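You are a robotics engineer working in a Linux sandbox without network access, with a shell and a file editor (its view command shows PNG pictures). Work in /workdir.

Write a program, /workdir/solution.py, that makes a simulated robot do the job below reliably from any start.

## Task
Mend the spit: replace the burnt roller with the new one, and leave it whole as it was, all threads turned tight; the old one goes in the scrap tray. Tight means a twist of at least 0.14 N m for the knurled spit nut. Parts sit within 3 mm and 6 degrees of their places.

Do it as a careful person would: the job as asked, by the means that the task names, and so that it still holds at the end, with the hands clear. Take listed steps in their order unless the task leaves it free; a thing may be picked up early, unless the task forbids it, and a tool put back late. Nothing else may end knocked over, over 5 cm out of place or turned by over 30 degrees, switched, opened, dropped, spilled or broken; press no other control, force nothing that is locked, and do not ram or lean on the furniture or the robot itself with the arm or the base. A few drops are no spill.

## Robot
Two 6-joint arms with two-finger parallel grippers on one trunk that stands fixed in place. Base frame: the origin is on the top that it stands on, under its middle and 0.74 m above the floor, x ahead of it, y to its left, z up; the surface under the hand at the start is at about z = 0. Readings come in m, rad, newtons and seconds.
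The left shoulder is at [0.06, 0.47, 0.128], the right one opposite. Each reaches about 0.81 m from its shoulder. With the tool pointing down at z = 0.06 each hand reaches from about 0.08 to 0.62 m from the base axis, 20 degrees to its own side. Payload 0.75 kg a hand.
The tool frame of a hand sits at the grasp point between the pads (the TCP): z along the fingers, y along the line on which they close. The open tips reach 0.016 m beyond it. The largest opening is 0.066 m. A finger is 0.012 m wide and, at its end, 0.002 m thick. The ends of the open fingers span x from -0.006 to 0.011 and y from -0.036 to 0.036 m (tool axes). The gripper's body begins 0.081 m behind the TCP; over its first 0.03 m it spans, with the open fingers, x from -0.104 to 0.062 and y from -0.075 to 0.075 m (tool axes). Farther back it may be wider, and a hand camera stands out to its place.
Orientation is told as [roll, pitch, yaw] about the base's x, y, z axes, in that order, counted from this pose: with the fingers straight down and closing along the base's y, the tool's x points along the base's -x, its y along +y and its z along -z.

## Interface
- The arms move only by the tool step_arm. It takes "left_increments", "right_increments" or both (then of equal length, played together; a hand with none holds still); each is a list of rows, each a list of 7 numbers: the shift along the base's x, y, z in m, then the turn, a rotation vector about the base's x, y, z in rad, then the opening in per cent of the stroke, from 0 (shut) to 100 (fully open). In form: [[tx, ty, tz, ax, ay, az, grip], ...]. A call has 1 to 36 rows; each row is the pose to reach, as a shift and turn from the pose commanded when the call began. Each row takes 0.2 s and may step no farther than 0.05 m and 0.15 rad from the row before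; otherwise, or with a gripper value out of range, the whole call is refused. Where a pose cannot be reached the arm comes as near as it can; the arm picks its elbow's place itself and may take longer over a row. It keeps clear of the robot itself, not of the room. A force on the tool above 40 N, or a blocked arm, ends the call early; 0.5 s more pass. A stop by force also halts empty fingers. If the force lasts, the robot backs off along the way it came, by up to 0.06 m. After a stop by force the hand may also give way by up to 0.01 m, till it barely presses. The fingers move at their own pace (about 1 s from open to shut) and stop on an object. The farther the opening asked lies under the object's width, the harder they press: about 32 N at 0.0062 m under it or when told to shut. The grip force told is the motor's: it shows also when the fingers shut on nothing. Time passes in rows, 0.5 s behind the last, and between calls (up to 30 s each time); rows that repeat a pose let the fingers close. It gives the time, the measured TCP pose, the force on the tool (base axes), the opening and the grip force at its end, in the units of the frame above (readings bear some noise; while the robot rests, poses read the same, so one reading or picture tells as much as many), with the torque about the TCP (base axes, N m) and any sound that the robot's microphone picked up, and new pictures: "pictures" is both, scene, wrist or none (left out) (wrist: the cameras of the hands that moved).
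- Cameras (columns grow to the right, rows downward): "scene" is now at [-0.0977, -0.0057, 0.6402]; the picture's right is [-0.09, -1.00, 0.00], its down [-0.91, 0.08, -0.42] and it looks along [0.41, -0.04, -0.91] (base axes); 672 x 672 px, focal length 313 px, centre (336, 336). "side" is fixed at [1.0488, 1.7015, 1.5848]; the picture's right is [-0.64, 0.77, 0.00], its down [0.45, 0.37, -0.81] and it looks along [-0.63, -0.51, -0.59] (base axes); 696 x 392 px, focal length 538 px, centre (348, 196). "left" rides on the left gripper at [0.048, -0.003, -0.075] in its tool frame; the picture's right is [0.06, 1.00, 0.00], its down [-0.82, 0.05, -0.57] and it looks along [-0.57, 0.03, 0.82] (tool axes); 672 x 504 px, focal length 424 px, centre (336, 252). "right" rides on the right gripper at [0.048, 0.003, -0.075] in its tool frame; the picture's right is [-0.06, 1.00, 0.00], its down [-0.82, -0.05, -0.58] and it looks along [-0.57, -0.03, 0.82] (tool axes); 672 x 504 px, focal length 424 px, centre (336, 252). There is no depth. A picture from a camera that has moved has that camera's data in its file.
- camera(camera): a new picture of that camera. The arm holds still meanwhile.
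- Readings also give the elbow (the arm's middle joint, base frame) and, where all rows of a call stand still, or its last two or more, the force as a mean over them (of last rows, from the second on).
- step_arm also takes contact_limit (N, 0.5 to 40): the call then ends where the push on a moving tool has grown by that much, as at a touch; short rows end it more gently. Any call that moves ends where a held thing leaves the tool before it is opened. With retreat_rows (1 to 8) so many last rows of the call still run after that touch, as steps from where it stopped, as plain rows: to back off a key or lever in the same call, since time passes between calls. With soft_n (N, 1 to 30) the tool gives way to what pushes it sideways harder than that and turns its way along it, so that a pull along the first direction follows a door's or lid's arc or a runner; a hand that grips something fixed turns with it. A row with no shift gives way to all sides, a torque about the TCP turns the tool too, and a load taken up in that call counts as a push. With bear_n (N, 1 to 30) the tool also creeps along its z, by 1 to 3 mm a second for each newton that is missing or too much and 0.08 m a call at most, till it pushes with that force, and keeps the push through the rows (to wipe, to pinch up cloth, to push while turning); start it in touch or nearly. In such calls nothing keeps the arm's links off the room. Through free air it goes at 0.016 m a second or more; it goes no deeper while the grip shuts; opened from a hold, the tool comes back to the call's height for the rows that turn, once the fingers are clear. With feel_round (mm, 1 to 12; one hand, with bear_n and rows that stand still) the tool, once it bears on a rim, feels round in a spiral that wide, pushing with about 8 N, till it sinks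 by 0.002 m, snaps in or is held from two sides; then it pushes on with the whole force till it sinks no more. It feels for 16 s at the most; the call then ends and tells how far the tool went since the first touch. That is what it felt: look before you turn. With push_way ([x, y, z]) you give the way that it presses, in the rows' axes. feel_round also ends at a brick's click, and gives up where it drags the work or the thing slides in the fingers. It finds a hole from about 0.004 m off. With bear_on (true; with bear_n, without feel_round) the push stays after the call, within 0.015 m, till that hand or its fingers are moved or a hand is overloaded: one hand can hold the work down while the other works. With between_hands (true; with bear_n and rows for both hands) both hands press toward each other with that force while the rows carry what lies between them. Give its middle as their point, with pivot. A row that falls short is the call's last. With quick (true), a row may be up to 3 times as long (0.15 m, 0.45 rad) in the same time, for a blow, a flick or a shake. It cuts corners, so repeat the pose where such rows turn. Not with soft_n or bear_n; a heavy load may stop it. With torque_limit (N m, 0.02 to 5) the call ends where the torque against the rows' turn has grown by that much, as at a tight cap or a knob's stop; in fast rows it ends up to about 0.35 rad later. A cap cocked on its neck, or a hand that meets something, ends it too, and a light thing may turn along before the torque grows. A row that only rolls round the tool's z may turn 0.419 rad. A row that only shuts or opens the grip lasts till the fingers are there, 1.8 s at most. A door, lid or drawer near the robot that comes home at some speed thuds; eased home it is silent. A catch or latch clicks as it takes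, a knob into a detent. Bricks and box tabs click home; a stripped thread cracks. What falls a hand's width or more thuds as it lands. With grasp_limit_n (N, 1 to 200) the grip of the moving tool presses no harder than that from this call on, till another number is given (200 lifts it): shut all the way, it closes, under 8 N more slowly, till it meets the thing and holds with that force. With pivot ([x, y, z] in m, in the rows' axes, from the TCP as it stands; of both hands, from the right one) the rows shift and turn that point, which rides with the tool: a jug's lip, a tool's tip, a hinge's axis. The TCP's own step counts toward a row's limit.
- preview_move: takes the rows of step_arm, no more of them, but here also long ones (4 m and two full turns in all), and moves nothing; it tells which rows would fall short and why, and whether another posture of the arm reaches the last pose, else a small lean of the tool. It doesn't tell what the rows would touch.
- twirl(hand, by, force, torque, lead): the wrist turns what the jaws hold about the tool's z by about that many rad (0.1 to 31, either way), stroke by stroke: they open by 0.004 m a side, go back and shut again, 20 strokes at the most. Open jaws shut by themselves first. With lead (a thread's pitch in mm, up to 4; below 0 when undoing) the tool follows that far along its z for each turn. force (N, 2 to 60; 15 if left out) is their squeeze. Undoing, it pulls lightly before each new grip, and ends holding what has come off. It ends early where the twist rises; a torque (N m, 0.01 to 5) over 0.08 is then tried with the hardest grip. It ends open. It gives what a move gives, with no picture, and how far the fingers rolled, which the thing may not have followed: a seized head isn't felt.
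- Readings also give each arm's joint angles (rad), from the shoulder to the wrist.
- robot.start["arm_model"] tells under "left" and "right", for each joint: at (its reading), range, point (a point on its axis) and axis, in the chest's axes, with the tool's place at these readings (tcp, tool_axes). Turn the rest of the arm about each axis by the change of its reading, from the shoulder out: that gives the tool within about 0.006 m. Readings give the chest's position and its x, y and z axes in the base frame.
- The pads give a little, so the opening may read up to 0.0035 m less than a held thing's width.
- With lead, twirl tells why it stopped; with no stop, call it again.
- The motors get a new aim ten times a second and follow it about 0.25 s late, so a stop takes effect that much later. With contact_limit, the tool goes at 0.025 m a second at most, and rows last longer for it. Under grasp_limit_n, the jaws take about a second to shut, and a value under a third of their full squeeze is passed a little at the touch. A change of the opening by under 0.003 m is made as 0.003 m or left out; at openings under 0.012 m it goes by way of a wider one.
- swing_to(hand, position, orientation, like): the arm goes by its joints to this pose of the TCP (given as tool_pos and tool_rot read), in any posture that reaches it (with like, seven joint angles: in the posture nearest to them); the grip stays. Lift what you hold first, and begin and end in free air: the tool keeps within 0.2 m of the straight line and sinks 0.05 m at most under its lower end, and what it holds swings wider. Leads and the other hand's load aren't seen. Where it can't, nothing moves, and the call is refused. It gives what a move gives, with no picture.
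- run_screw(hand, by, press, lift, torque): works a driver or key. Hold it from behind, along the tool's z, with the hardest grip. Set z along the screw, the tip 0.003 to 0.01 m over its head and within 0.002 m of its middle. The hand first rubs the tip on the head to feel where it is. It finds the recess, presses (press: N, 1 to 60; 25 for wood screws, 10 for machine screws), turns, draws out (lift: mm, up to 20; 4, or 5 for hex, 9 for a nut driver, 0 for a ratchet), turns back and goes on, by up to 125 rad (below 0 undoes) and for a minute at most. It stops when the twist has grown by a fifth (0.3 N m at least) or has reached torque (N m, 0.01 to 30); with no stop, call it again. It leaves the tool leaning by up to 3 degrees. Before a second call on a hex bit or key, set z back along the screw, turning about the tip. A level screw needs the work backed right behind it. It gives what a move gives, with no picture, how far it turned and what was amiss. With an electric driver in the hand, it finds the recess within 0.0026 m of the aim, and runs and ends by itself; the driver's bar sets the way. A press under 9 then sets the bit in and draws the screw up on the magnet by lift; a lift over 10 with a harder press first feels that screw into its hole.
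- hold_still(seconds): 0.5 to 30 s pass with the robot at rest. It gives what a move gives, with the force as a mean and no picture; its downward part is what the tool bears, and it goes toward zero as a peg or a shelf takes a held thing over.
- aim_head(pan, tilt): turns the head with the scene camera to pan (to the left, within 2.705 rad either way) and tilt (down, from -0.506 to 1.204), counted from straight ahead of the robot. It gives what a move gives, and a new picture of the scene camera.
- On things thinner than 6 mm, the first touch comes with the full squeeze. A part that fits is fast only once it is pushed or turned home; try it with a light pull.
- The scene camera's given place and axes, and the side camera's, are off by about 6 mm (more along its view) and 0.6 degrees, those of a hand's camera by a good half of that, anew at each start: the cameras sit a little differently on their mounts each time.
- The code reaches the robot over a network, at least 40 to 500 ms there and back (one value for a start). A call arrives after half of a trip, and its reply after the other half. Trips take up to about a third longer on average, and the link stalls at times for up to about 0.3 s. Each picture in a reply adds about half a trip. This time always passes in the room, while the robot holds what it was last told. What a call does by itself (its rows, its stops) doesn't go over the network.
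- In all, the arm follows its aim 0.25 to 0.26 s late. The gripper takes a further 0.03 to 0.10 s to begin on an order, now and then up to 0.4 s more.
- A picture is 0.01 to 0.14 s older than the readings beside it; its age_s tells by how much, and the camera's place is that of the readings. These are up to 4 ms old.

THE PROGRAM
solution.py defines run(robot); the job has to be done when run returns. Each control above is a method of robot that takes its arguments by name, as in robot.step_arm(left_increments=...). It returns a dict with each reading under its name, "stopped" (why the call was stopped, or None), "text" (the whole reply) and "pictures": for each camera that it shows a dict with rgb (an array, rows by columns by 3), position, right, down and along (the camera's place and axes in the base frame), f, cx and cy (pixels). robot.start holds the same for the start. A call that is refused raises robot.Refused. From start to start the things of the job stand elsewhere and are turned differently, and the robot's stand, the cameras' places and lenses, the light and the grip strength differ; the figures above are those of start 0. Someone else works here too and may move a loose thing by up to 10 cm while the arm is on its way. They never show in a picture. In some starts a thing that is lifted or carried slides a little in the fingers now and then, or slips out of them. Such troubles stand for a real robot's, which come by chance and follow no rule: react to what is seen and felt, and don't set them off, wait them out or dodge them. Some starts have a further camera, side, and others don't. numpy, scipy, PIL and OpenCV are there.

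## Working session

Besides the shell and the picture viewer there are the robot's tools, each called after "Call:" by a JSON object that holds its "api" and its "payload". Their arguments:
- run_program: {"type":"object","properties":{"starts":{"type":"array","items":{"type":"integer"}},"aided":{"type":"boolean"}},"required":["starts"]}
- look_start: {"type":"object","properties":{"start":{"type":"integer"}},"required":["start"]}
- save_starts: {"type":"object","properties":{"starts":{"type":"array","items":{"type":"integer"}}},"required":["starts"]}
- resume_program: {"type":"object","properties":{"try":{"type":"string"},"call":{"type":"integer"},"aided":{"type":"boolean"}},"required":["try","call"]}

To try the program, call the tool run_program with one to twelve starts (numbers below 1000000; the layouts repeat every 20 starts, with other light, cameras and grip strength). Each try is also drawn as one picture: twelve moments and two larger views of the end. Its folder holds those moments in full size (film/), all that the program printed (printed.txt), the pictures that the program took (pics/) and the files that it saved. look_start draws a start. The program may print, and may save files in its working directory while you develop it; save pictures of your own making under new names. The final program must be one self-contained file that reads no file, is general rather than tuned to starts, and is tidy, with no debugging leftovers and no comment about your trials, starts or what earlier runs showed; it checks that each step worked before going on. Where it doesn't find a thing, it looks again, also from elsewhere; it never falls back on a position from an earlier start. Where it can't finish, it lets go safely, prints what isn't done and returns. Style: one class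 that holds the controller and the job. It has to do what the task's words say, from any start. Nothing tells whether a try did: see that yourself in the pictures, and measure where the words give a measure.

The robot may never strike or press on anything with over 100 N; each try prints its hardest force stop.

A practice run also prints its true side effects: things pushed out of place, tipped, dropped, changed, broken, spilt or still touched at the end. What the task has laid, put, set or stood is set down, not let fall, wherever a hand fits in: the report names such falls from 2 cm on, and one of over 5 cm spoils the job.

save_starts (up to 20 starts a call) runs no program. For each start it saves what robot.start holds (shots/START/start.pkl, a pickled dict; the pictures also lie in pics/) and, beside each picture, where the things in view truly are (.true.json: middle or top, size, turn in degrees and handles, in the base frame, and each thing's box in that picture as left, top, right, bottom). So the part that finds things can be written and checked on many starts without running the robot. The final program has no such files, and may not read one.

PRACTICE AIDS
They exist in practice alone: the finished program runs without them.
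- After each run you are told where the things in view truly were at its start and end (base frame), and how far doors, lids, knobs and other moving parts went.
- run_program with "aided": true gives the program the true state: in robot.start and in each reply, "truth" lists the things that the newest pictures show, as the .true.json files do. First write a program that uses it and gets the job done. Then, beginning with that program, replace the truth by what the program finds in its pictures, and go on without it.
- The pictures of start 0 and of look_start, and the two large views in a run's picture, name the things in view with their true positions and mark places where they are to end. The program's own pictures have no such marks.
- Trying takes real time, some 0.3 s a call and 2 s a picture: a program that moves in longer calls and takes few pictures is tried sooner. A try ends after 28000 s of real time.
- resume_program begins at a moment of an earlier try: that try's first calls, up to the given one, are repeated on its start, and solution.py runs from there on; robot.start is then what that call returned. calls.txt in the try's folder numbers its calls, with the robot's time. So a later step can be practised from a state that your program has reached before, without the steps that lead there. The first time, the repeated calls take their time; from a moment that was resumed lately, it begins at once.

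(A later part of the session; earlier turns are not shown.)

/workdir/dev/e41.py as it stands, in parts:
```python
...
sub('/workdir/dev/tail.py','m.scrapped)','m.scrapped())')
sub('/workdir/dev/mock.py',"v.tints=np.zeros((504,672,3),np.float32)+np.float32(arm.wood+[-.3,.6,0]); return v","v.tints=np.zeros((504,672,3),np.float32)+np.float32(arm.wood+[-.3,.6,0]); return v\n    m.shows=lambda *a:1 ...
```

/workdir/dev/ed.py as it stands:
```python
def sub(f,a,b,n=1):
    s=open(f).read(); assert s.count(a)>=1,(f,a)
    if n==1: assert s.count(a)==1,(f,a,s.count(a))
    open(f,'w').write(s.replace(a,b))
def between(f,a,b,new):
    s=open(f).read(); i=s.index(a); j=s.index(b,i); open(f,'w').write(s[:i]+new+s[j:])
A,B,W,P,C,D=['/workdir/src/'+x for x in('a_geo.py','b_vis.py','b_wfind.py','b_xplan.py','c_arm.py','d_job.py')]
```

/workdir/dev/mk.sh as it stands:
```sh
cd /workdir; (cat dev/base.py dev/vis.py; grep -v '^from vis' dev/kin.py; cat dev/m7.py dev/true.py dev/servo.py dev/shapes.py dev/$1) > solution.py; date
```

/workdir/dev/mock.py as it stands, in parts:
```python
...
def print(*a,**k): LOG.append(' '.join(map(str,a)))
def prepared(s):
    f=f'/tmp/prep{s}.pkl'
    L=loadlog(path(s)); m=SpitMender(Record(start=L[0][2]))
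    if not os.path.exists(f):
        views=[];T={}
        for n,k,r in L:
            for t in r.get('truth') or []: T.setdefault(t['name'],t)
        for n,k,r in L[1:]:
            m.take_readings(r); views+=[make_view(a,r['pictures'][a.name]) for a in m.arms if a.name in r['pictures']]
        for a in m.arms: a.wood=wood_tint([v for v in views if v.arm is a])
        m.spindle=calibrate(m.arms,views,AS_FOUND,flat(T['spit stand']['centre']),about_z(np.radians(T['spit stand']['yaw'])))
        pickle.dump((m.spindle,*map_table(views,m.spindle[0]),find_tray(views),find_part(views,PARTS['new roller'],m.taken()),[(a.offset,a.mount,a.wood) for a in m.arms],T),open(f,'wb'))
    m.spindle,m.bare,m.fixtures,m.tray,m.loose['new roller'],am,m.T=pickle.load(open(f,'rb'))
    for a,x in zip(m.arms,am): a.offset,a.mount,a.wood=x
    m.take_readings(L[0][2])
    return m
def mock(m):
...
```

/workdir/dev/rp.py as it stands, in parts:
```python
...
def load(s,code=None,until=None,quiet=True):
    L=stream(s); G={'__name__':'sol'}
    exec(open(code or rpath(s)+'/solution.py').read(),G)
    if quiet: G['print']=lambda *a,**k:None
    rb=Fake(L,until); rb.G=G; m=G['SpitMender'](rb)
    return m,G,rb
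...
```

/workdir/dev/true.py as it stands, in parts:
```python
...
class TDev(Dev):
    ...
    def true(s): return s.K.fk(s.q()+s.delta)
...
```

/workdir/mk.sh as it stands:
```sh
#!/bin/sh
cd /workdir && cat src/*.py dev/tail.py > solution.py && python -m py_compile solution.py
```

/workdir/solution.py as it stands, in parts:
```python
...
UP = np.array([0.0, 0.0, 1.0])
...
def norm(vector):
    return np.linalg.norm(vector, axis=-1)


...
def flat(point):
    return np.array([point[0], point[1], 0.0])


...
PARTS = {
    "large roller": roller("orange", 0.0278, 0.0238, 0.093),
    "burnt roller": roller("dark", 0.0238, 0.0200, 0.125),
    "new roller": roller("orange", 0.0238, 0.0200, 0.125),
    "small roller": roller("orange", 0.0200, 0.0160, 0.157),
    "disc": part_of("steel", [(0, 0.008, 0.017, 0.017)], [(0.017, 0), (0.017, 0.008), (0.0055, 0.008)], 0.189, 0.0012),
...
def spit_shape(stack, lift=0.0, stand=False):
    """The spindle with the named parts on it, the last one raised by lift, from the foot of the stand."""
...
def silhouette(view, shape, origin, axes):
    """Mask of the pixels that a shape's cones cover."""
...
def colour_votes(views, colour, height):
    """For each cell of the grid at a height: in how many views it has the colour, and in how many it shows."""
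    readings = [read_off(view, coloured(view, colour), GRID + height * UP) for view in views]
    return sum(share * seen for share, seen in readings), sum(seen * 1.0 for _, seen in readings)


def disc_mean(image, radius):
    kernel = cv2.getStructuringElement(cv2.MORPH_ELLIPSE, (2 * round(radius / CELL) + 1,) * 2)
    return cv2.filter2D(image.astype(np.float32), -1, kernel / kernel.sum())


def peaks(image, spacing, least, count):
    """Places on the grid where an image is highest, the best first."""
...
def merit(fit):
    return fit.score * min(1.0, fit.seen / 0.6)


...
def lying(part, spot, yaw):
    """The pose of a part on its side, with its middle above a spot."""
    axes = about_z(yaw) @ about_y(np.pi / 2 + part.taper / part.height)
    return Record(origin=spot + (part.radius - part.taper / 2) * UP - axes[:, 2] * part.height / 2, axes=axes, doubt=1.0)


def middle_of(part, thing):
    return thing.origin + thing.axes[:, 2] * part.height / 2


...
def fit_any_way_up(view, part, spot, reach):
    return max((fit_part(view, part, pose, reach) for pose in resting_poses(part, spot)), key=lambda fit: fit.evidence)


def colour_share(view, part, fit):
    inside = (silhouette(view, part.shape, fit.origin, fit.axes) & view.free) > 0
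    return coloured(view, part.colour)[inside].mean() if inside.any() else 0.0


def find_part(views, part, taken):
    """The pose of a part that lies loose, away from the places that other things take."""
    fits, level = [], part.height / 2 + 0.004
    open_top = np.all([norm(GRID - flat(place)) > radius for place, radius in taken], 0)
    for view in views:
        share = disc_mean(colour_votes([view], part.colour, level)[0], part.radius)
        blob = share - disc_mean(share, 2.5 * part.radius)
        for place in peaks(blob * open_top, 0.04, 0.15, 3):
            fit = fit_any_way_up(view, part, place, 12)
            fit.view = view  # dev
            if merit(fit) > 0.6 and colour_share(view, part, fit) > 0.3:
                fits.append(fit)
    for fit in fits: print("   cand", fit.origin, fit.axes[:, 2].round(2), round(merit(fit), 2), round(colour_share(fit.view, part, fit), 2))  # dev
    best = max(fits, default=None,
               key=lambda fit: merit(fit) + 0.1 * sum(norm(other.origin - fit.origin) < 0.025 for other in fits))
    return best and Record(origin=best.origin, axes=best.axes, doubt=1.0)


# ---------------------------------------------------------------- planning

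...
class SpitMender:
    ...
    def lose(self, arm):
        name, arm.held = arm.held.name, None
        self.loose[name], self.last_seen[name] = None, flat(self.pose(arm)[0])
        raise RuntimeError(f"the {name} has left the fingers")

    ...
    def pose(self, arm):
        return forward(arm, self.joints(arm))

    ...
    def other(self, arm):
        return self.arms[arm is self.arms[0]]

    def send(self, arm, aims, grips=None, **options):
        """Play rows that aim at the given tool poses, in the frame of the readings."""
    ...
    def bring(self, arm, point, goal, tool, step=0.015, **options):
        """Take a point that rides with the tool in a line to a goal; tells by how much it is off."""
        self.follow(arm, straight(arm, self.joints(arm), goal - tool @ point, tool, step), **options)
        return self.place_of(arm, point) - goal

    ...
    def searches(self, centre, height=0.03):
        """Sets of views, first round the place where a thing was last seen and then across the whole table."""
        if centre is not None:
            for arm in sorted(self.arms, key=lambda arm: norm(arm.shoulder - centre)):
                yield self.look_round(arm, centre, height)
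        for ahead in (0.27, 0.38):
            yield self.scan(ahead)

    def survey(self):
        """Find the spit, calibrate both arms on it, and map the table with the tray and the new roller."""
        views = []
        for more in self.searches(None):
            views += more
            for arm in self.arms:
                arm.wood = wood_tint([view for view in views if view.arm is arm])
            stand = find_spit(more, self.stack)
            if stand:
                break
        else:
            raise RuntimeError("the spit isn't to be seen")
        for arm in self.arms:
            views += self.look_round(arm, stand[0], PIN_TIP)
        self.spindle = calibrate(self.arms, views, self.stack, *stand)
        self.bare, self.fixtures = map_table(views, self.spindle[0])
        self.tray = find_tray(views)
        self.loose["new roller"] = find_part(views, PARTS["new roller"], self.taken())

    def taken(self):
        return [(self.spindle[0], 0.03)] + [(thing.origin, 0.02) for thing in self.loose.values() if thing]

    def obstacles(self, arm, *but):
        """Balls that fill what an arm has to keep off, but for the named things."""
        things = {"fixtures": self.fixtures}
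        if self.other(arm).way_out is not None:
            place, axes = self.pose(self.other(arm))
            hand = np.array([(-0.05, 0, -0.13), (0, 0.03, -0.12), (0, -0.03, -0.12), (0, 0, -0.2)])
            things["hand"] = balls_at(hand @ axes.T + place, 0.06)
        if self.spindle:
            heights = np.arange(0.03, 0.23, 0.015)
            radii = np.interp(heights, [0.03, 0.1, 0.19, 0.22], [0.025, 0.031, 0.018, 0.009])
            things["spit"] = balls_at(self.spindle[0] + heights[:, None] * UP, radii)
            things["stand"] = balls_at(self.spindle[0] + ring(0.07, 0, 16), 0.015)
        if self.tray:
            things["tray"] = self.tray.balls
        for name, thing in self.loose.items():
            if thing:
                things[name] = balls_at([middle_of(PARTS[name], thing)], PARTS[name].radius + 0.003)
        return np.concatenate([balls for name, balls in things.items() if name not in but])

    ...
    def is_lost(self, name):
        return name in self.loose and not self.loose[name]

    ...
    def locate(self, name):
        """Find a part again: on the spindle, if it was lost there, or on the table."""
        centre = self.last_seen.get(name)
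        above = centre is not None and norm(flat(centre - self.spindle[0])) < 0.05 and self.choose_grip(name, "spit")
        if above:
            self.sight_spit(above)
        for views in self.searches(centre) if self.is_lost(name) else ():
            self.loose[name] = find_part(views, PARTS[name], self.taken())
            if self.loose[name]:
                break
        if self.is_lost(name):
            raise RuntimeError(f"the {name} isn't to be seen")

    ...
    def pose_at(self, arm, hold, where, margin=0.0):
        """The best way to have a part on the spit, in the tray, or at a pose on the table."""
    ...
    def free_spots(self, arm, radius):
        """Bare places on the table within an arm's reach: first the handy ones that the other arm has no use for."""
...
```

```bash
cd /workdir/dev && cat > e42.py <<'EOF'
from ed import *
between(W,'def find_part(views','# ---------------------------------------------------------------- planning' if False else '    for fit in fits: print("   cand"','''def find_part(views, part, known):
    """The pose of a part that lies loose and is none of the known things (shape, origin, axes)."""
    fits, level = [], part.height / 2 + 0.004
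    for view in views:
        covered = cv2.dilate(np.max([silhouette(view, *thing) for thing in known], 0), np.ones((9, 9)))
        view = Record(**{**vars(view), "free": view.free & (covered == 0)})
        share = disc_mean(colour_votes([view], part.colour, level)[0], part.radius)
        for place in peaks(share - disc_mean(share, 2.5 * part.radius), 0.04, 0.15, 3):
            fit = fit_any_way_up(view, part, place, 12)
            fit.view = view  # dev
            if merit(fit) > 0.6 and colour_share(view, part, fit) > 0.3:
                fits.append(fit)
''')
sub(W,'''    best = max(fits, default=None,
               key=lambda fit: merit(fit) + 0.1 * sum(norm(other.origin - fit.origin) < 0.025 for other in fits))
    return best and Record(origin=best.origin, axes=best.axes, doubt=1.0)
''','''    support = [merit(fit) + 0.1 * sum(norm(middle_of(part, other) - middle_of(part, fit)) < 0.025 for other in fits)
               for fit in fits]
    if max(support, default=0) > 0.9:
        best = fits[np.argmax(support)]
        return Record(origin=best.origin, axes=best.axes, doubt=1.0)
''')
between(D,'    def taken(self):','    def obstacles(','''    def known_things(self):
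        parts = [(PARTS[name].shape, thing.origin, thing.axes) for name, thing in self.loose.items() if thing]
        return parts + [(spit_shape(self.stack), *self.spindle)]

''')
sub(D,'self.taken()','self.known_things()',0)
sub('/workdir/dev/mock.py','m.taken()','m.known_things()')
EOF
python e42.py; cd ..; ./mk.sh
python - <<'EOF'
import json,glob
o={}
for s in range(20):
    f=glob.glob(f'/workdir/shots/{s}/pics/*.true.json')
    T={}
    for x in f:
        for t in json.load(open(x))['things']: T[t['name']]=t
    o[s]=T['spit stand']['centre'][:2]
    print(s,{k:(T[k].get('centre') or T[k].get('top'))[:2] for k in('spit stand','new roller','scrap tray') if k in T},[k for k in T if k not in('spit stand','new roller','scrap tray','spit spindle','large roller','small roller','end disc','knurled spit nut','spit end cap','burnt roller','cone spit scrap')])
print(list(o.values()))
EOF
cat > dev/t25.py <<'EOF'
# replay surveys with the present code; compare new roller with the run's result
from rp import *
import time
np.set_printoptions(precision=3,suppress=True,linewidth=200)
for s in sys.argv[1:]:
    m,G,rb=load(s,'/workdir/solution.py'); out=[]
    G['print']=lambda *a,**k: out.append(a) if a[0]=='   cand' else None
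    m.survey(); t=m.loose['new roller']
    print(s,t and t.origin,[(a[1].round(2).tolist(),a[3]) for a in out])
EOF
cd dev; python t25.py 120 122 144 125 126 148 130 132 134 136 137 138
```

```text
0 {'spit stand': [0.141, -0.096], 'new roller': [0.124, 0.163]} []
1 {'spit stand': [0.14, 0.057], 'new roller': [0.149, 0.272], 'scrap tray': [0.308, 0.181]} ['roller board']
2 {'spit stand': [0.187, -0.041], 'new roller': [0.466, -0.172], 'scrap tray': [0.312, -0.313]} ['roller board', 'cone spit leaflet']
3 {'spit stand': [0.211, 0.019], 'new roller': [0.158, 0.295], 'scrap tray': [0.34, 0.194]} ['roller board']
4 {'spit stand': [0.202, -0.003], 'new roller': [0.224, 0.246], 'scrap tray': [0.318, 0.177]} ['roller board']
5 {'spit stand': [0.195, -0.008], 'new roller': [0.15, 0.299], 'scrap tray': [0.331, 0.234]} ['roller board']
6 {'spit stand': [0.134, 0.11], 'new roller': [0.182, 0.305], 'scrap tray': [0.352, 0.227]} ['roller board']
7 {'spit stand': [0.253, 0.089], 'new roller': [0.263, 0.371], 'scrap tray': [0.381, 0.257]} ['roller board']
8 {'spit stand': [0.308, -0.064], 'new roller': [0.434, -0.265], 'scrap tray': [0.256, -0.294]} ['green t-shirt', 'roller board']
9 {'spit stand': [0.188, -0.017], 'new roller': [0.124, 0.252], 'scrap tray': [0.274, 0.158]} ['roller board']
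10 {'spit stand': [0.117, -0.088], 'new roller': [0.117, 0.216]} []
11 {'spit stand': [0.193, -0.013], 'new roller': [0.218, 0.324], 'scrap tray': [0.336, 0.19]} ['roller board']
12 {'spit stand': [0.159, -0.063], 'new roller': [0.138, 0.273]} ['roller board']
13 {'spit stand': [0.208, 0.05], 'new roller': [0.236, 0.26], 'scrap tray': [0.386, 0.248]} ['roller board']
14 {'spit stand': [0.143, -0.1], 'new roller': [0.077, 0.22]} []
15 {'spit stand': [0.141, 0.115], 'new roller': [0.262, 0.34], 'scrap tray': [0.388, 0.24]} ['roller board']
16 {'spit stand': [0.168, 0.129], 'new roller': [0.301, 0.305], 'scrap tray': [0.402, 0.255]} ['roller board']
17 {'spit stand': [0.157, -0.075], 'new roller': [0.154, 0.255], 'scrap tray': [0.318, 0.177]} ['roller board']
18 {'spit stand': [0.127, -0.126], 'new roller': [0.085, 0.115]} []
19 {'spit stand': [0.197, 0.024], 'new roller': [0.162, 0.308], 'scrap tray': [0.32, 0.191]} ['roller board']
[[0.141, -0.096], [0.14, 0.057], [0.187, -0.041], [0.211, 0.019], [0.202, -0.003], [0.195, -0.008], [0.134, 0.11], [0.253, 0.089], [0.308, -0.064], [0.188, -0.017], [0.117, -0.088], [0.193, -0.013], [0.159, -0.063], [0.208, 0.05], [0.143, -0.1], [0.141, 0.115], [0.168, 0.129], [0.157, -0.075], [0.127, -0.126], [0.197, 0.024]]
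120 [0.12 0.17 0.01] [([0.12, 0.17, 0.01], 1.0), ([0.12, 0.17, 0.01], 0.98), ([0.12, 0.61, 0.02], 0.63), ([0.12, 0.16, 0.0], 1.0), ([0.09, -0.64, 0.01], 0.69), ([0.52, 0.16, 0.02], 0.65), ([0.58, 0.1, 0.02], 0.61), ([0.12, 0.17, 0.01], 0.88), ([0.12, 0.17, 0.01], 0.98), ([0.11, 0.17, 0.0], 0.93)]
122 [ 0.46 -0.17  0.01] [([0.46, -0.17, 0.01], 0.92), ([0.43, 0.47, 0.02], 0.72), ([0.43, 0.46, 0.03], 0.71), ([0.36, 0.24, 0.02], 0.68), ([0.44, 0.46, 0.02], 0.77), ([0.46, -0.17, 0.01], 0.94), ([0.47, -0.47, 0.02], 0.67), ([0.46, -0.17, 0.01], 0.96), ([0.46, -0.17, 0.01], 0.91), ([0.46, -0.17, 0.01], 0.89), ([0.56, 0.51, 0.01], 0.7), ([0.52, 0.48, 0.02], 0.66)]
144 [0.22 0.25 0.  ] [([0.22, 0.25, 0.01], 0.98), ([0.22, 0.26, 0.0], 0.97), ([0.22, 0.25, 0.0], 1.0), ([-0.1, 0.61, 0.01], 0.8), ([0.12, 0.61, 0.02], 0.7), ([0.22, 0.25, 0.01], 1.0), ([0.23, -0.61, 0.02], 0.71), ([0.22, 0.25, 0.0], 0.91), ([0.15, -0.59, 0.02], 0.7), ([0.57, -0.55, 0.02], 0.66), ([0.25, -0.59, 0.01], 0.62), ([0.22, 0.26, 0.0], 1.0), ([0.22, 0.25, 0.0], 1.0), ([0.63, 0.27, 0.02], 0.68), ([0.22, 0.25, 0.01], 0.93), ([0.22, 0.26, 0.0], 0.93), ([0.22, 0.25, 0.01], 0.98)]
125 [0.14 0.3  0.  ] [([0.37, -0.25, 0.02], 0.86), ([0.14, 0.31, 0.0], 0.96), ([0.15, 0.31, 0.0], 0.89), ([0.14, 0.3, 0.0], 0.98), ([0.14, 0.3, 0.0], 0.97), ([0.56, -0.18, 0.02], 0.65), ([0.14, 0.3, 0.0], 0.9), ([0.16, -0.56, 0.0], 0.66), ([0.19, -0.6, 0.0], 0.64), ([0.19, -0.58, 0.01], 0.63), ([0.13, 0.62, 0.01], 0.68), ([0.15, 0.31, 0.0], 0.83), ([0.14, 0.3, 0.0], 0.94), ([0.14, 0.31, 0.0], 0.91)]
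126 [0.18 0.31 0.01] [([0.18, 0.31, 0.0], 0.92), ([0.13, 0.62, 0.02], 0.62), ([0.18, 0.31, 0.0], 0.95), ([0.13, 0.61, 0.02], 0.67), ([0.18, 0.31, 0.01], 0.98), ([0.24, -0.56, 0.02], 0.74), ([0.15, -0.58, 0.0], 0.73), ([0.61, -0.54, 0.02], 0.64), ([0.18, 0.31, 0.01], 0.97), ([0.28, -0.58, 0.02], 0.65), ([0.2, -0.51, 0.0], 0.69), ([0.18, 0.31, 0.01], 0.92), ([0.18, 0.31, 0.0], 0.95), ([0.19, 0.31, 0.0], 0.96), ([-0.09, 0.63, 0.01], 0.74), ([0.18, 0.31, 0.0], 0.95), ([0.12, 0.61, 0.02], 0.72)]
148 [ 0.45 -0.27  0.  ] [([0.45, -0.27, 0.01], 0.92), ([0.45, -0.27, 0.0], 0.97), ([0.45, -0.27, 0.0], 0.98), ([0.45, -0.27, 0.0], 1.0), ([0.45, -0.27, 0.0], 0.98), ([-0.11, 0.36, 0.01], 0.67), ([-0.12, 0.29, 0.02], 0.7)]
130 [0.12 0.21 0.01] [([0.12, 0.22, 0.01], 0.95), ([0.12, 0.21, 0.01], 0.98), ([-0.08, 0.61, 0.01], 0.67), ([0.11, 0.21, 0.01], 0.96), ([0.16, -0.58, 0.02], 0.77), ([0.37, -0.36, 0.02], 0.65), ([0.41, -0.37, 0.02], 0.71), ([0.47, -0.49, 0.02], 0.63), ([0.14, -0.58, 0.03], 0.68), ([0.41, -0.29, 0.02], 0.67), ([0.47, -0.43, 0.02], 0.67), ([0.55, 0.21, 0.02], 0.68), ([0.55, 0.24, 0.02], 0.65), ([0.11, 0.21, 0.01], 0.95), ([0.12, 0.21, 0.01], 0.95), ([0.12, 0.21, 0.01], 0.93), ([0.12, 0.21, 0.01], 0.92)]
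132 [0.13 0.28 0.  ] [([0.13, 0.28, 0.0], 0.97), ([0.13, 0.28, 0.0], 1.0), ([0.12, 0.61, 0.02], 0.63), ([-0.09, 0.61, 0.01], 0.61), ([0.13, 0.27, 0.01], 0.98), ([0.14, 0.27, 0.01], 1.0), ([0.2, -0.62, 0.02], 0.7), ([0.61, 0.29, 0.02], 0.73), ([0.16, 0.28, 0.02], 0.61)]
134 [0.08 0.22 0.  ] [([0.08, 0.22, 0.01], 0.95), ([0.08, 0.22, 0.0], 0.95), ([0.08, 0.21, 0.0], 0.93), ([0.45, -0.43, 0.02], 0.67), ([0.15, -0.57, 0.02], 0.64), ([0.54, -0.62, 0.02], 0.7), ([0.47, -0.41, 0.02], 0.79), ([0.08, 0.22, 0.01], 0.95), ([0.08, 0.22, 0.01], 0.92), ([0.08, 0.22, 0.01], 0.83), ([0.08, 0.22, 0.01], 0.83), ([0.08, 0.22, 0.0], 0.83)]
136 [0.3  0.31 0.  ] [([0.3, 0.31, 0.0], 0.97), ([0.5, 0.45, 0.01], 0.69), ([0.3, 0.31, 0.01], 0.95), ([0.3, 0.31, 0.0], 1.0), ([0.51, -0.23, 0.02], 0.66), ([0.12, -0.62, 0.01], 0.71), ([0.3, 0.31, 0.01], 0.98), ([0.2, -0.52, 0.02], 0.71), ([0.27, -0.43, 0.02], 0.64), ([0.3, 0.31, 0.01], 0.98), ([0.18, -0.53, 0.0], 0.7), ([0.3, 0.31, 0.01], 1.0), ([0.3, 0.31, 0.01], 0.95), ([0.3, 0.31, 0.01], 1.0), ([0.39, 0.57, 0.01], 0.62), ([0.3, 0.31, 0.01], 1.0)]
137 [0.15 0.26 0.01] [([0.35, -0.27, 0.02], 0.7), ([0.15, 0.26, 0.01], 1.0), ([0.12, 0.6, 0.0], 0.68), ([0.15, 0.26, 0.0], 1.0), ([0.15, 0.25, 0.01], 1.0), ([0.15, 0.25, 0.01], 0.96), ([0.18, -0.56, 0.02], 0.82), ([0.18, -0.62, 0.02], 0.67), ([0.57, -0.57, 0.02], 0.62), ([0.16, -0.57, 0.02], 0.66), ([0.49, -0.37, 0.02], 0.67), ([0.52, -0.43, 0.02], 0.77), ([0.5, -0.4, 0.02], 0.68), ([0.57, 0.24, 0.02], 0.62), ([0.61, 0.28, 0.02], 0.7), ([0.15, 0.26, 0.0], 0.95), ([0.15, 0.26, 0.0], 0.95)]
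138 [0.09 0.12 0.01] [([0.09, 0.12, 0.01], 1.0), ([0.09, 0.12, 0.01], 0.98), ([-0.1, 0.61, 0.01], 0.63), ([0.09, 0.11, 0.0], 0.87), ([0.19, -0.62, 0.02], 0.68), ([0.38, -0.36, 0.02], 0.64), ([0.08, 0.09, 0.02], 0.7), ([0.09, 0.12, 0.01], 0.93), ([0.09, 0.12, 0.01], 1.0), ([0.08, 0.12, 0.0], 1.0), ([0.09, 0.12, 0.01], 1.0)]
```

```bash
cd /workdir/dev && cat > e43.py <<'EOF'
from ed import *
between(W,'    support = [merit','''

# ---------------------------------------------------------------- planning''' if False else '        return Record(origin=best.origin, axes=best.axes, doubt=1.0)','''    votes = [sum(norm(middle_of(part, other) - middle_of(part, fit)) < 0.025 for other in fits) for fit in fits]
    sure = [(merit(fit) + 0.1 * count, fit) for fit, count in zip(fits, votes) if count > 1 and merit(fit) > 0.8]
    if sure:
        best = max(sure, key=lambda pair: pair[0])[1]
''')
sub(D,'''        for views in self.searches(centre) if self.is_lost(name) else ():
''','''        views = []
        for more in self.searches(centre) if self.is_lost(name) else ():
            views += more
''')
EOF
python e43.py
cat > tail_drop.py <<'EOF'

LAYOUTS=np.array([[0.141, -0.096], [0.14, 0.057], [0.187, -0.041], [0.211, 0.019], [0.202, -0.003], [0.195, -0.008], [0.134, 0.11], [0.253, 0.089], [0.308, -0.064], [0.188, -0.017], [0.117, -0.088], [0.193, -0.013], [0.159, -0.063], [0.208, 0.05], [0.143, -0.1], [0.141, 0.115], [0.168, 0.129], [0.157, -0.075], [0.127, -0.126], [0.197, 0.024]])
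MAX_SETBACKS=12
Plain=SpitMender
class SpitMender(Plain):
    """drops: low = 2 cm up on the spindle, high = above the pin, carry = above the parking place, side = laid on its side"""
    plan=None
    def due(s,arm,mode):
        if s.plan is None:
            s.plan=list(PLANS[int(norm(LAYOUTS-s.spindle[0][:2]).argmin())]); print('PLAN',s.plan); builtins.print('PLAN',s.plan)
        if arm.held and (arm.held.name,mode) in s.plan:
            s.plan.remove((arm.held.name,mode)); print('DROP',arm.held.name,mode); return True
    def let_fall(s,arm):
        s.send(arm,[arm.aim]*3,[min(100,arm.width/.00066+18)]*3,quick=True); s.robot.hold_still(seconds=1); s.lose(arm)
    def withdraw(s,arm):
        on=arm.held and arm.way_out is not None and norm(flat(s.pose(arm)[0]-s.spindle[0]))<.03
        if on and s.due(arm,'low'):
            p,A=s.pose(arm); s.bring(arm,np.zeros(3),p+(0.02 if arm.held.name not in('nut','cap') else 0)*UP,A); s.let_fall(arm)
        Plain.withdraw(s,arm)
        if on and s.due(arm,'high'): s.let_fall(arm)
    def set_down(s,pose,rest):
        if s.due(pose.arm,'carry'): s.let_fall(pose.arm)
        return Plain.set_down(s,pose,rest)
    def resting_places(s,arm):
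        if s.due(arm,'side'):
            name=arm.held.name
            for spot in s.free_spots(arm,PARTS[name].radius)[:30]:
                for yaw in np.arange(8)*np.pi/4:
                    rest=lying(PARTS[name],spot,yaw); pose=s.pose_at(arm,arm.held,rest,0.02)
                    if pose: yield pose,rest
            print('no sideways place')
        yield from Plain.resting_places(s,arm)
EOF
cat > plans1.py <<'EOF'
PLANS={1:[('cap','low'),('small roller','low')],3:[('nut','low'),('burnt roller','low')],7:[('disc','low'),('small roller','carry')],8:[('cap','high'),('disc','carry')],
 13:[('nut','high'),('burnt roller','carry')],15:[('disc','high'),('cap','carry')],6:[('small roller','high'),('nut','carry')],19:[('burnt roller','high')]}
EOF
cd ..; cat src/*.py dev/tail.py dev/plans1.py dev/tail_drop.py > solution.py; python -m py_compile solution.py; cd dev; python t25.py 122 125 134 | cut -c1-30
```

```text
122 [ 0.46 -0.17  0.01] [([0.4
125 [0.14 0.3  0.  ] [([0.37, 
134 [0.08 0.22 0.  ] [([0.08, 
```

Call:
{"api": "run_program", "payload": {"starts": [161,163,167,168,173,175,166,179]}}

```text
start 161: the program ran to its end; ended at 576 s after 289 calls; force stops 0; side effects: none; picture: runs/022_start161/film.png
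truly, at the start (base frame, m): spit stand middle [0.14, 0.057, 0.03], turned 55.0 degrees; spit spindle middle [0.14, 0.057, 0.121], turned 55.0 degrees; large roller middle [0.14, 0.057, 0.109], turned 55.0 degrees; new roller middle [0.149, 0.272, 0.026], turned -9.0 degrees; small roller middle [0.14, 0.057, 0.173], turned 55.0 degrees; end disc middle [0.14, 0.057, 0.193], turned 55.0 degrees; knurled spit nut middle [0.14, 0.057, 0.205], turned 55.0 degrees; spit end cap middle [0.14, 0.057, 0.225], turned 55.0 degrees; burnt roller middle [0.14, 0.057, 0.141], turned 55.0 degrees; cone spit scrap top [0.308, 0.181, 0.004], turned 41.0 degrees; scrap tray middle [0.308, 0.181, 0.018], turned 41.0 degrees; roller board middle [0.166, 0.235, 0.01], turned 45.0 degrees
truly, at the end (base frame, m): spit stand middle [0.14, 0.057, 0.03], turned 55.0 degrees; spit spindle middle [0.14, 0.057, 0.121], turned 51.0 degrees; large roller middle [0.141, 0.057, 0.109], turned 51.0 degrees; new roller middle [0.14, 0.056, 0.141], turned -73.0 degrees; small roller middle [0.14, 0.056, 0.173], turned 61.0 degrees; end disc middle [0.14, 0.056, 0.193], turned 67.0 degrees; knurled spit nut middle [0.14, 0.057, 0.205], turned -146.0 degrees; spit end cap middle [0.14, 0.056, 0.226], turned -149.0 degrees; burnt roller middle [0.306, 0.176, 0.02], turned 145.0 degrees; cone spit scrap top [0.308, 0.181, 0.004], turned 41.0 degrees; roller board middle [0.166, 0.235, 0.01], turned 45.0 degrees; scrap tray middle [0.308, 0.181, 0.018], turned 41.0 degrees; cone spit leaflet middle [-0.191, 0.114, 0.133], turned 39.0 degrees
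PLAN [('cap', 'low'), ('small roller', 'low')]
[32] Setback: the cap has left the fingers
[142] Setback: the small roller has left the fingers
[289] Setback: the cap is out of reach
[289] Setback: the cap is out of reach
[289] Setback: the cap is out of reach
[289] Setback: the cap is out of reach
[289] Setback: the cap is out of reach
[289] Setback: the cap is out of reach
[289] Setback: the cap is out of reach
[289] Setback: the cap is out of reach
[289] Setback: the cap is out of reach
[289] Setback: the cap is out of reach

start 163: the program ran to its end; ended at 620 s after 339 calls; force stops 0; side effects: none; picture: runs/022_start163/film.png
truly, at the start (base frame, m): spit stand middle [0.211, 0.019, 0.03], turned 63.0 degrees; spit spindle middle [0.211, 0.019, 0.121], turned 63.0 degrees; large roller middle [0.211, 0.019, 0.109], turned 63.0 degrees; new roller middle [0.158, 0.295, 0.026], turned 161.0 degrees; small roller middle [0.211, 0.019, 0.173], turned 63.0 degrees; end disc middle [0.211, 0.019, 0.193], turned 63.0 degrees; knurled spit nut middle [0.211, 0.019, 0.205], turned 63.0 degrees; spit end cap middle [0.211, 0.019, 0.225], turned 63.0 degrees; burnt roller middle [0.211, 0.019, 0.141], turned 63.0 degrees; cone spit scrap top [0.34, 0.194, 0.004], turned 43.0 degrees; scrap tray middle [0.34, 0.194, 0.018], turned 43.0 degrees; roller board middle [0.167, 0.266, 0.01], turned 35.0 degrees
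truly, at the end (base frame, m): spit stand middle [0.212, 0.02, 0.03], turned 64.0 degrees; spit spindle middle [0.212, 0.02, 0.121], turned 60.0 degrees; large roller middle [0.212, 0.02, 0.109], turned 58.0 degrees; new roller middle [0.212, 0.02, 0.141], turned 141.0 degrees; small roller middle [0.212, 0.02, 0.173], turned 58.0 degrees; end disc middle [0.212, 0.02, 0.193], turned 57.0 degrees; knurled spit nut middle [0.212, 0.02, 0.205], turned -25.0 degrees; spit end cap middle [0.212, 0.02, 0.225], turned 63.0 degrees; burnt roller middle [0.342, 0.191, 0.02], turned 87.0 degrees; cone spit scrap top [0.34, 0.194, 0.004], turned 43.0 degrees; roller board middle [0.167, 0.266, 0.01], turned 35.0 degrees; scrap tray middle [0.34, 0.194, 0.018], turned 43.0 degrees
PLAN [('nut', 'low'), ('burnt roller', 'low')]
[104] Setback: the nut has left the fingers
[117] Setback: the left arm was stopped: stopped in row 9 (left hand): the held thing left the tool; the commanded pose is now the measured one
[179] Setback: the burnt roller has left the fingers

start 167: the program ran to its end; ended at 581 s after 296 calls; force stops 0; side effects: none; picture: runs/022_start167/film.png
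truly, at the start (base frame, m): spit stand middle [0.253, 0.089, 0.03], turned 5.0 degrees; spit spindle middle [0.253, 0.089, 0.121], turned 5.0 degrees; large roller middle [0.253, 0.089, 0.109], turned 5.0 degrees; new roller middle [0.263, 0.371, 0.024], turned -127.0 degrees; small roller middle [0.253, 0.089, 0.173], turned 5.0 degrees; end disc middle [0.253, 0.089, 0.193], turned 5.0 degrees; knurled spit nut middle [0.253, 0.089, 0.205], turned 5.0 degrees; spit end cap middle [0.253, 0.089, 0.225], turned 5.0 degrees; burnt roller middle [0.253, 0.089, 0.141], turned 5.0 degrees; cone spit scrap top [0.381, 0.257, 0.004], turned 28.0 degrees; roller board middle [0.225, 0.327, 0.01], turned 42.0 degrees; scrap tray middle [0.381, 0.257, 0.018], turned 28.0 degrees
truly, at the end (base frame, m): spit stand middle [0.253, 0.089, 0.03], turned 5.0 degrees; spit spindle middle [0.253, 0.089, 0.121], turned 1.0 degrees; large roller middle [0.253, 0.089, 0.109], turned 0.0 degrees; new roller middle [0.253, 0.089, 0.141], turned 167.0 degrees; small roller middle [0.253, 0.089, 0.173], turned 57.0 degrees; end disc middle [0.253, 0.089, 0.193], turned 4.0 degrees; knurled spit nut middle [0.253, 0.089, 0.205], turned 146.0 degrees; spit end cap middle [0.253, 0.089, 0.225], turned 5.0 degrees; burnt roller middle [0.386, 0.253, 0.02], turned 37.0 degrees; cone spit scrap top [0.381, 0.256, 0.004], turned 28.0 degrees; roller board middle [0.225, 0.327, 0.01], turned 42.0 degrees; scrap tray middle [0.381, 0.256, 0.018], turned 28.0 degrees
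PLAN [('disc', 'low'), ('small roller', 'carry')]
[110] Setback: the disc has left the fingers
[133] Setback: the small roller has left the fingers

start 168: the program ran to its end; ended at 634 s after 304 calls; force stops 0; side effects: none; picture: runs/022_start168/film.png
truly, at the start (base frame, m): spit stand middle [0.308, -0.064, 0.03], turned -15.0 degrees; spit spindle middle [0.308, -0.064, 0.121], turned -15.0 degrees; large roller middle [0.308, -0.064, 0.109], turned -15.0 degrees; new roller middle [0.434, -0.265, 0.026], turned -94.0 degrees; small roller middle [0.308, -0.064, 0.173], turned -15.0 degrees; end disc middle [0.308, -0.064, 0.193], turned -15.0 degrees; knurled spit nut middle [0.308, -0.064, 0.205], turned -15.0 degrees; spit end cap middle [0.308, -0.064, 0.225], turned -15.0 degrees; burnt roller middle [0.308, -0.064, 0.141], turned -15.0 degrees; cone spit scrap top [0.256, -0.294, 0.004], turned -96.0 degrees; scrap tray middle [0.256, -0.294, 0.018], turned -96.0 degrees; green t-shirt middle [0.291, 0.633, 0.032], its own corners (two of the hem, then the upper outer ends) [[0.296, 0.554, 0.001], [0.287, 0.626, 0.001], [0.389, 0.682, 0.001], [0.214, 0.578, 0.001]], the middle of its top edge [0.313, 0.717, 0.005], 20% lying open; roller board middle [0.389, -0.276, 0.01], turned -90.0 degrees
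truly, at the end (base frame, m): spit stand middle [0.308, -0.064, 0.03], turned -15.0 degrees; spit spindle middle [0.308, -0.065, 0.121], turned -20.0 degrees; large roller middle [0.308, -0.065, 0.109], turned -20.0 degrees; new roller middle [0.308, -0.064, 0.141], turned -65.0 degrees; small roller middle [0.308, -0.065, 0.173], turned -26.0 degrees; end disc middle [0.309, -0.064, 0.193], turned 37.0 degrees; knurled spit nut middle [0.308, -0.065, 0.205], turned -173.0 degrees; spit end cap middle [0.308, -0.065, 0.226], turned -177.0 degrees; burnt roller middle [0.254, -0.292, 0.02], turned -29.0 degrees; cone spit scrap top [0.256, -0.294, 0.004], turned -96.0 degrees; green t-shirt middle [0.291, 0.633, 0.032], its own corners (two of the hem, then the upper outer ends) [[0.296, 0.554, 0.001], [0.287, 0.626, 0.001], [0.389, 0.682, 0.001], [0.214, 0.578, 0.001]], the middle of its top edge [0.313, 0.717, 0.005], 20% lying open
PLAN [('cap', 'high'), ('disc', 'carry')]
[33] Setback: the cap has left the fingers
[132] Setback: the disc has left the fingers
[282] Setback: the cap isn't where it was
[295] Setback: the cap lies another way up
[296] Setback: the cap isn't where it was
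[297] Setback: row 1 steps farther than a row can; nothing moved
[297] Setback: row 1 steps farther than a row can; nothing moved
[297] Setback: row 1 steps farther than a row can; nothing moved
[297] Setback: row 1 steps farther than a row can; nothing moved
[297] Setback: row 1 steps farther than a row can; nothing moved
[297] Setback: row 1 steps farther than a row can; nothing moved
[297] Setback: row 1 steps farther than a row can; nothing moved

start 173: the program ran to its end; ended at 712 s after 306 calls; force stops 0; side effects: none; picture: runs/022_start173/film.png
truly, at the start (base frame, m): spit stand middle [0.208, 0.05, 0.03], turned 59.0 degrees; spit spindle middle [0.208, 0.05, 0.121], turned 59.0 degrees; large roller middle [0.208, 0.05, 0.109], turned 59.0 degrees; new roller middle [0.236, 0.26, 0.026], turned 129.0 degrees; small roller middle [0.208, 0.05, 0.173], turned 59.0 degrees; burnt roller middle [0.208, 0.05, 0.141], turned 59.0 degrees; cone spit scrap top [0.386, 0.248, 0.004], turned 37.0 degrees; scrap tray middle [0.386, 0.248, 0.018], turned 37.0 degrees; roller board middle [0.233, 0.304, 0.01], turned 34.0 degrees
truly, at the end (base frame, m): spit stand middle [0.208, 0.05, 0.03], turned 59.0 degrees; spit spindle middle [0.208, 0.05, 0.121], turned 55.0 degrees; large roller middle [0.207, 0.049, 0.109], turned 54.0 degrees; new roller middle [0.208, 0.05, 0.141], turned 80.0 degrees; small roller middle [0.208, 0.05, 0.173], turned 71.0 degrees; end disc middle [0.208, 0.05, 0.193], turned 66.0 degrees; knurled spit nut middle [0.208, 0.05, 0.205], turned 137.0 degrees; spit end cap middle [0.208, 0.05, 0.225], turned 56.0 degrees; burnt roller middle [0.388, 0.221, 0.026], turned 128.0 degrees; cone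 spit scrap top [0.386, 0.248, 0.004], turned 37.0 degrees; roller board middle [0.233, 0.304, 0.01], turned 34.0 degrees; scrap tray middle [0.386, 0.248, 0.018], turned 37.0 degrees
PLAN [('nut', 'high'), ('burnt roller', 'carry')]
[98] Setback: the nut has left the fingers
[148] Setback: the burnt roller has left the fingers
[189] Setback: the disc has left the fingers

start 175: the program ran to its end; ended at 634 s after 335 calls; force stops 0; side effects: none; picture: runs/022_start175/film.png
truly, at the start (base frame, m): spit stand middle [0.141, 0.115, 0.03], turned 36.0 degrees; spit spindle middle [0.141, 0.115, 0.121], turned 36.0 degrees; large roller middle [0.141, 0.115, 0.109], turned 36.0 degrees; new roller middle [0.262, 0.34, 0.026], turned -122.0 degrees; small roller middle [0.141, 0.115, 0.173], turned 36.0 degrees; end disc middle [0.141, 0.115, 0.193], turned 36.0 degrees; knurled spit nut middle [0.141, 0.115, 0.205], turned 36.0 degrees; spit end cap middle [0.141, 0.115, 0.225], turned 36.0 degrees; burnt roller middle [0.141, 0.115, 0.141], turned 36.0 degrees; cone spit scrap top [0.388, 0.24, 0.004], turned 41.0 degrees; roller board middle [0.271, 0.311, 0.01], turned 47.0 degrees; scrap tray middle [0.388, 0.24, 0.018], turned 41.0 degrees
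truly, at the end (base frame, m): spit stand middle [0.141, 0.115, 0.03], turned 36.0 degrees; spit spindle middle [0.141, 0.115, 0.121], turned 33.0 degrees; large roller middle [0.141, 0.115, 0.109], turned 34.0 degrees; new roller middle [0.141, 0.115, 0.141], turned 161.0 degrees; small roller middle [0.141, 0.115, 0.173], turned 154.0 degrees; end disc middle [0.141, 0.115, 0.193], turned 69.0 degrees; knurled spit nut middle [0.141, 0.115, 0.205], turned 119.0 degrees; spit end cap middle [0.141, 0.115, 0.225], turned 29.0 degrees; burnt roller middle [0.39, 0.237, 0.02], turned 142.0 degrees; cone spit scrap top [0.388, 0.24, 0.004], turned 41.0 degrees; roller board middle [0.271, 0.311, 0.01], turned 47.0 degrees; scrap tray middle [0.388, 0.24, 0.018], turned 41.0 degrees
PLAN [('disc', 'high'), ('cap', 'carry')]
[38] Setback: the cap has left the fingers
[105] Setback: the nut has left the fingers
[141] Setback: the disc has left the fingers
[306] Setback: the cap lies another way up

start 166: the program ran to its end; ended at 957 s after 423 calls; force stops 0; side effects: none; picture: runs/022_start166/film.png
truly, at the start (base frame, m): spit stand middle [0.134, 0.11, 0.03], turned 34.0 degrees; spit spindle middle [0.134, 0.11, 0.121], turned 34.0 degrees; large roller middle [0.134, 0.11, 0.109], turned 34.0 degrees; new roller middle [0.182, 0.305, 0.026], turned 161.0 degrees; small roller middle [0.134, 0.11, 0.173], turned 34.0 degrees; end disc middle [0.134, 0.11, 0.193], turned 34.0 degrees; knurled spit nut middle [0.134, 0.11, 0.205], turned 34.0 degrees; spit end cap middle [0.134, 0.11, 0.225], turned 34.0 degrees; burnt roller middle [0.134, 0.11, 0.141], turned 34.0 degrees; cone spit scrap top [0.352, 0.227, 0.004], turned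 45.0 degrees; roller board middle [0.195, 0.273, 0.01], turned 38.0 degrees; scrap tray middle [0.352, 0.227, 0.018], turned 45.0 degrees
truly, at the end (base frame, m): spit stand middle [0.134, 0.11, 0.03], turned 34.0 degrees; spit spindle middle [0.134, 0.11, 0.121], turned 35.0 degrees; large roller middle [0.134, 0.111, 0.109], turned 35.0 degrees; new roller middle [0.133, 0.111, 0.141], turned 131.0 degrees; small roller middle [0.134, 0.111, 0.173], turned 49.0 degrees; end disc middle [0.134, 0.111, 0.193], turned 68.0 degrees; knurled spit nut middle [0.133, 0.11, 0.204], turned -75.0 degrees; spit end cap middle [0.323, 0.035, 0.012], turned -157.0 degrees; burnt roller middle [0.356, 0.224, 0.02], turned 136.0 degrees; cone spit scrap top [0.352, 0.227, 0.004], turned 45.0 degrees; scrap tray middle [0.352, 0.227, 0.018], turned 45.0 degrees; roller board middle [0.195, 0.273, 0.01], turned 38.0 degrees
PLAN [('small roller', 'high'), ('nut', 'carry')]
[100] Setback: the nut has left the fingers
[124] Setback: the small roller has left the fingers
[220] Setback: the fingers haven't got the nut
[223] Setback: the nut isn't on the spit
[248] Setback: the nut isn't to be seen
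[273] Setback: the nut isn't to be seen
[298] Setback: the nut isn't to be seen
[323] Setback: the nut isn't to be seen
[348] Setback: the nut isn't to be seen
[373] Setback: the nut isn't to be seen
[398] Setback: the nut isn't to be seen
[423] Setback: the nut isn't to be seen

start 179: the program ran to its end; ended at 565 s after 311 calls; force stops 0; side effects: none; picture: runs/022_start179/film.png
truly, at the start (base frame, m): spit stand middle [0.197, 0.024, 0.03], turned 52.0 degrees; spit spindle middle [0.197, 0.024, 0.121], turned 52.0 degrees; large roller middle [0.197, 0.024, 0.109], turned 52.0 degrees; new roller middle [0.162, 0.308, 0.026], turned -72.0 degrees; small roller middle [0.197, 0.024, 0.173], turned 52.0 degrees; end disc middle [0.197, 0.024, 0.193], turned 52.0 degrees; knurled spit nut middle [0.197, 0.024, 0.205], turned 52.0 degrees; spit end cap middle [0.197, 0.024, 0.225], turned 52.0 degrees; burnt roller middle [0.197, 0.024, 0.141], turned 52.0 degrees; cone spit scrap top [0.32, 0.191, 0.004], turned 41.0 degrees; scrap tray middle [0.32, 0.191, 0.018], turned 41.0 degrees; roller board middle [0.177, 0.248, 0.01], turned 59.0 degrees
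truly, at the end (base frame, m): spit stand middle [0.197, 0.024, 0.03], turned 52.0 degrees; spit spindle middle [0.197, 0.024, 0.121], turned 49.0 degrees; large roller middle [0.197, 0.024, 0.109], turned 49.0 degrees; new roller middle [0.198, 0.024, 0.141], turned -136.0 degrees; small roller middle [0.198, 0.024, 0.173], turned 36.0 degrees; end disc middle [0.198, 0.024, 0.193], turned 37.0 degrees; knurled spit nut middle [0.197, 0.024, 0.205], turned 164.0 degrees; spit end cap middle [0.197, 0.024, 0.225], turned 38.0 degrees; burnt roller middle [0.324, 0.187, 0.02], turned 64.0 degrees; cone spit scrap top [0.32, 0.191, 0.004], turned 41.0 degrees; roller board middle [0.177, 0.248, 0.01], turned 59.0 degrees; scrap tray middle [0.32, 0.191, 0.018], turned 41.0 degrees
PLAN [('burnt roller', 'high')]
[147] Setback: the burnt roller has left the fingers
```

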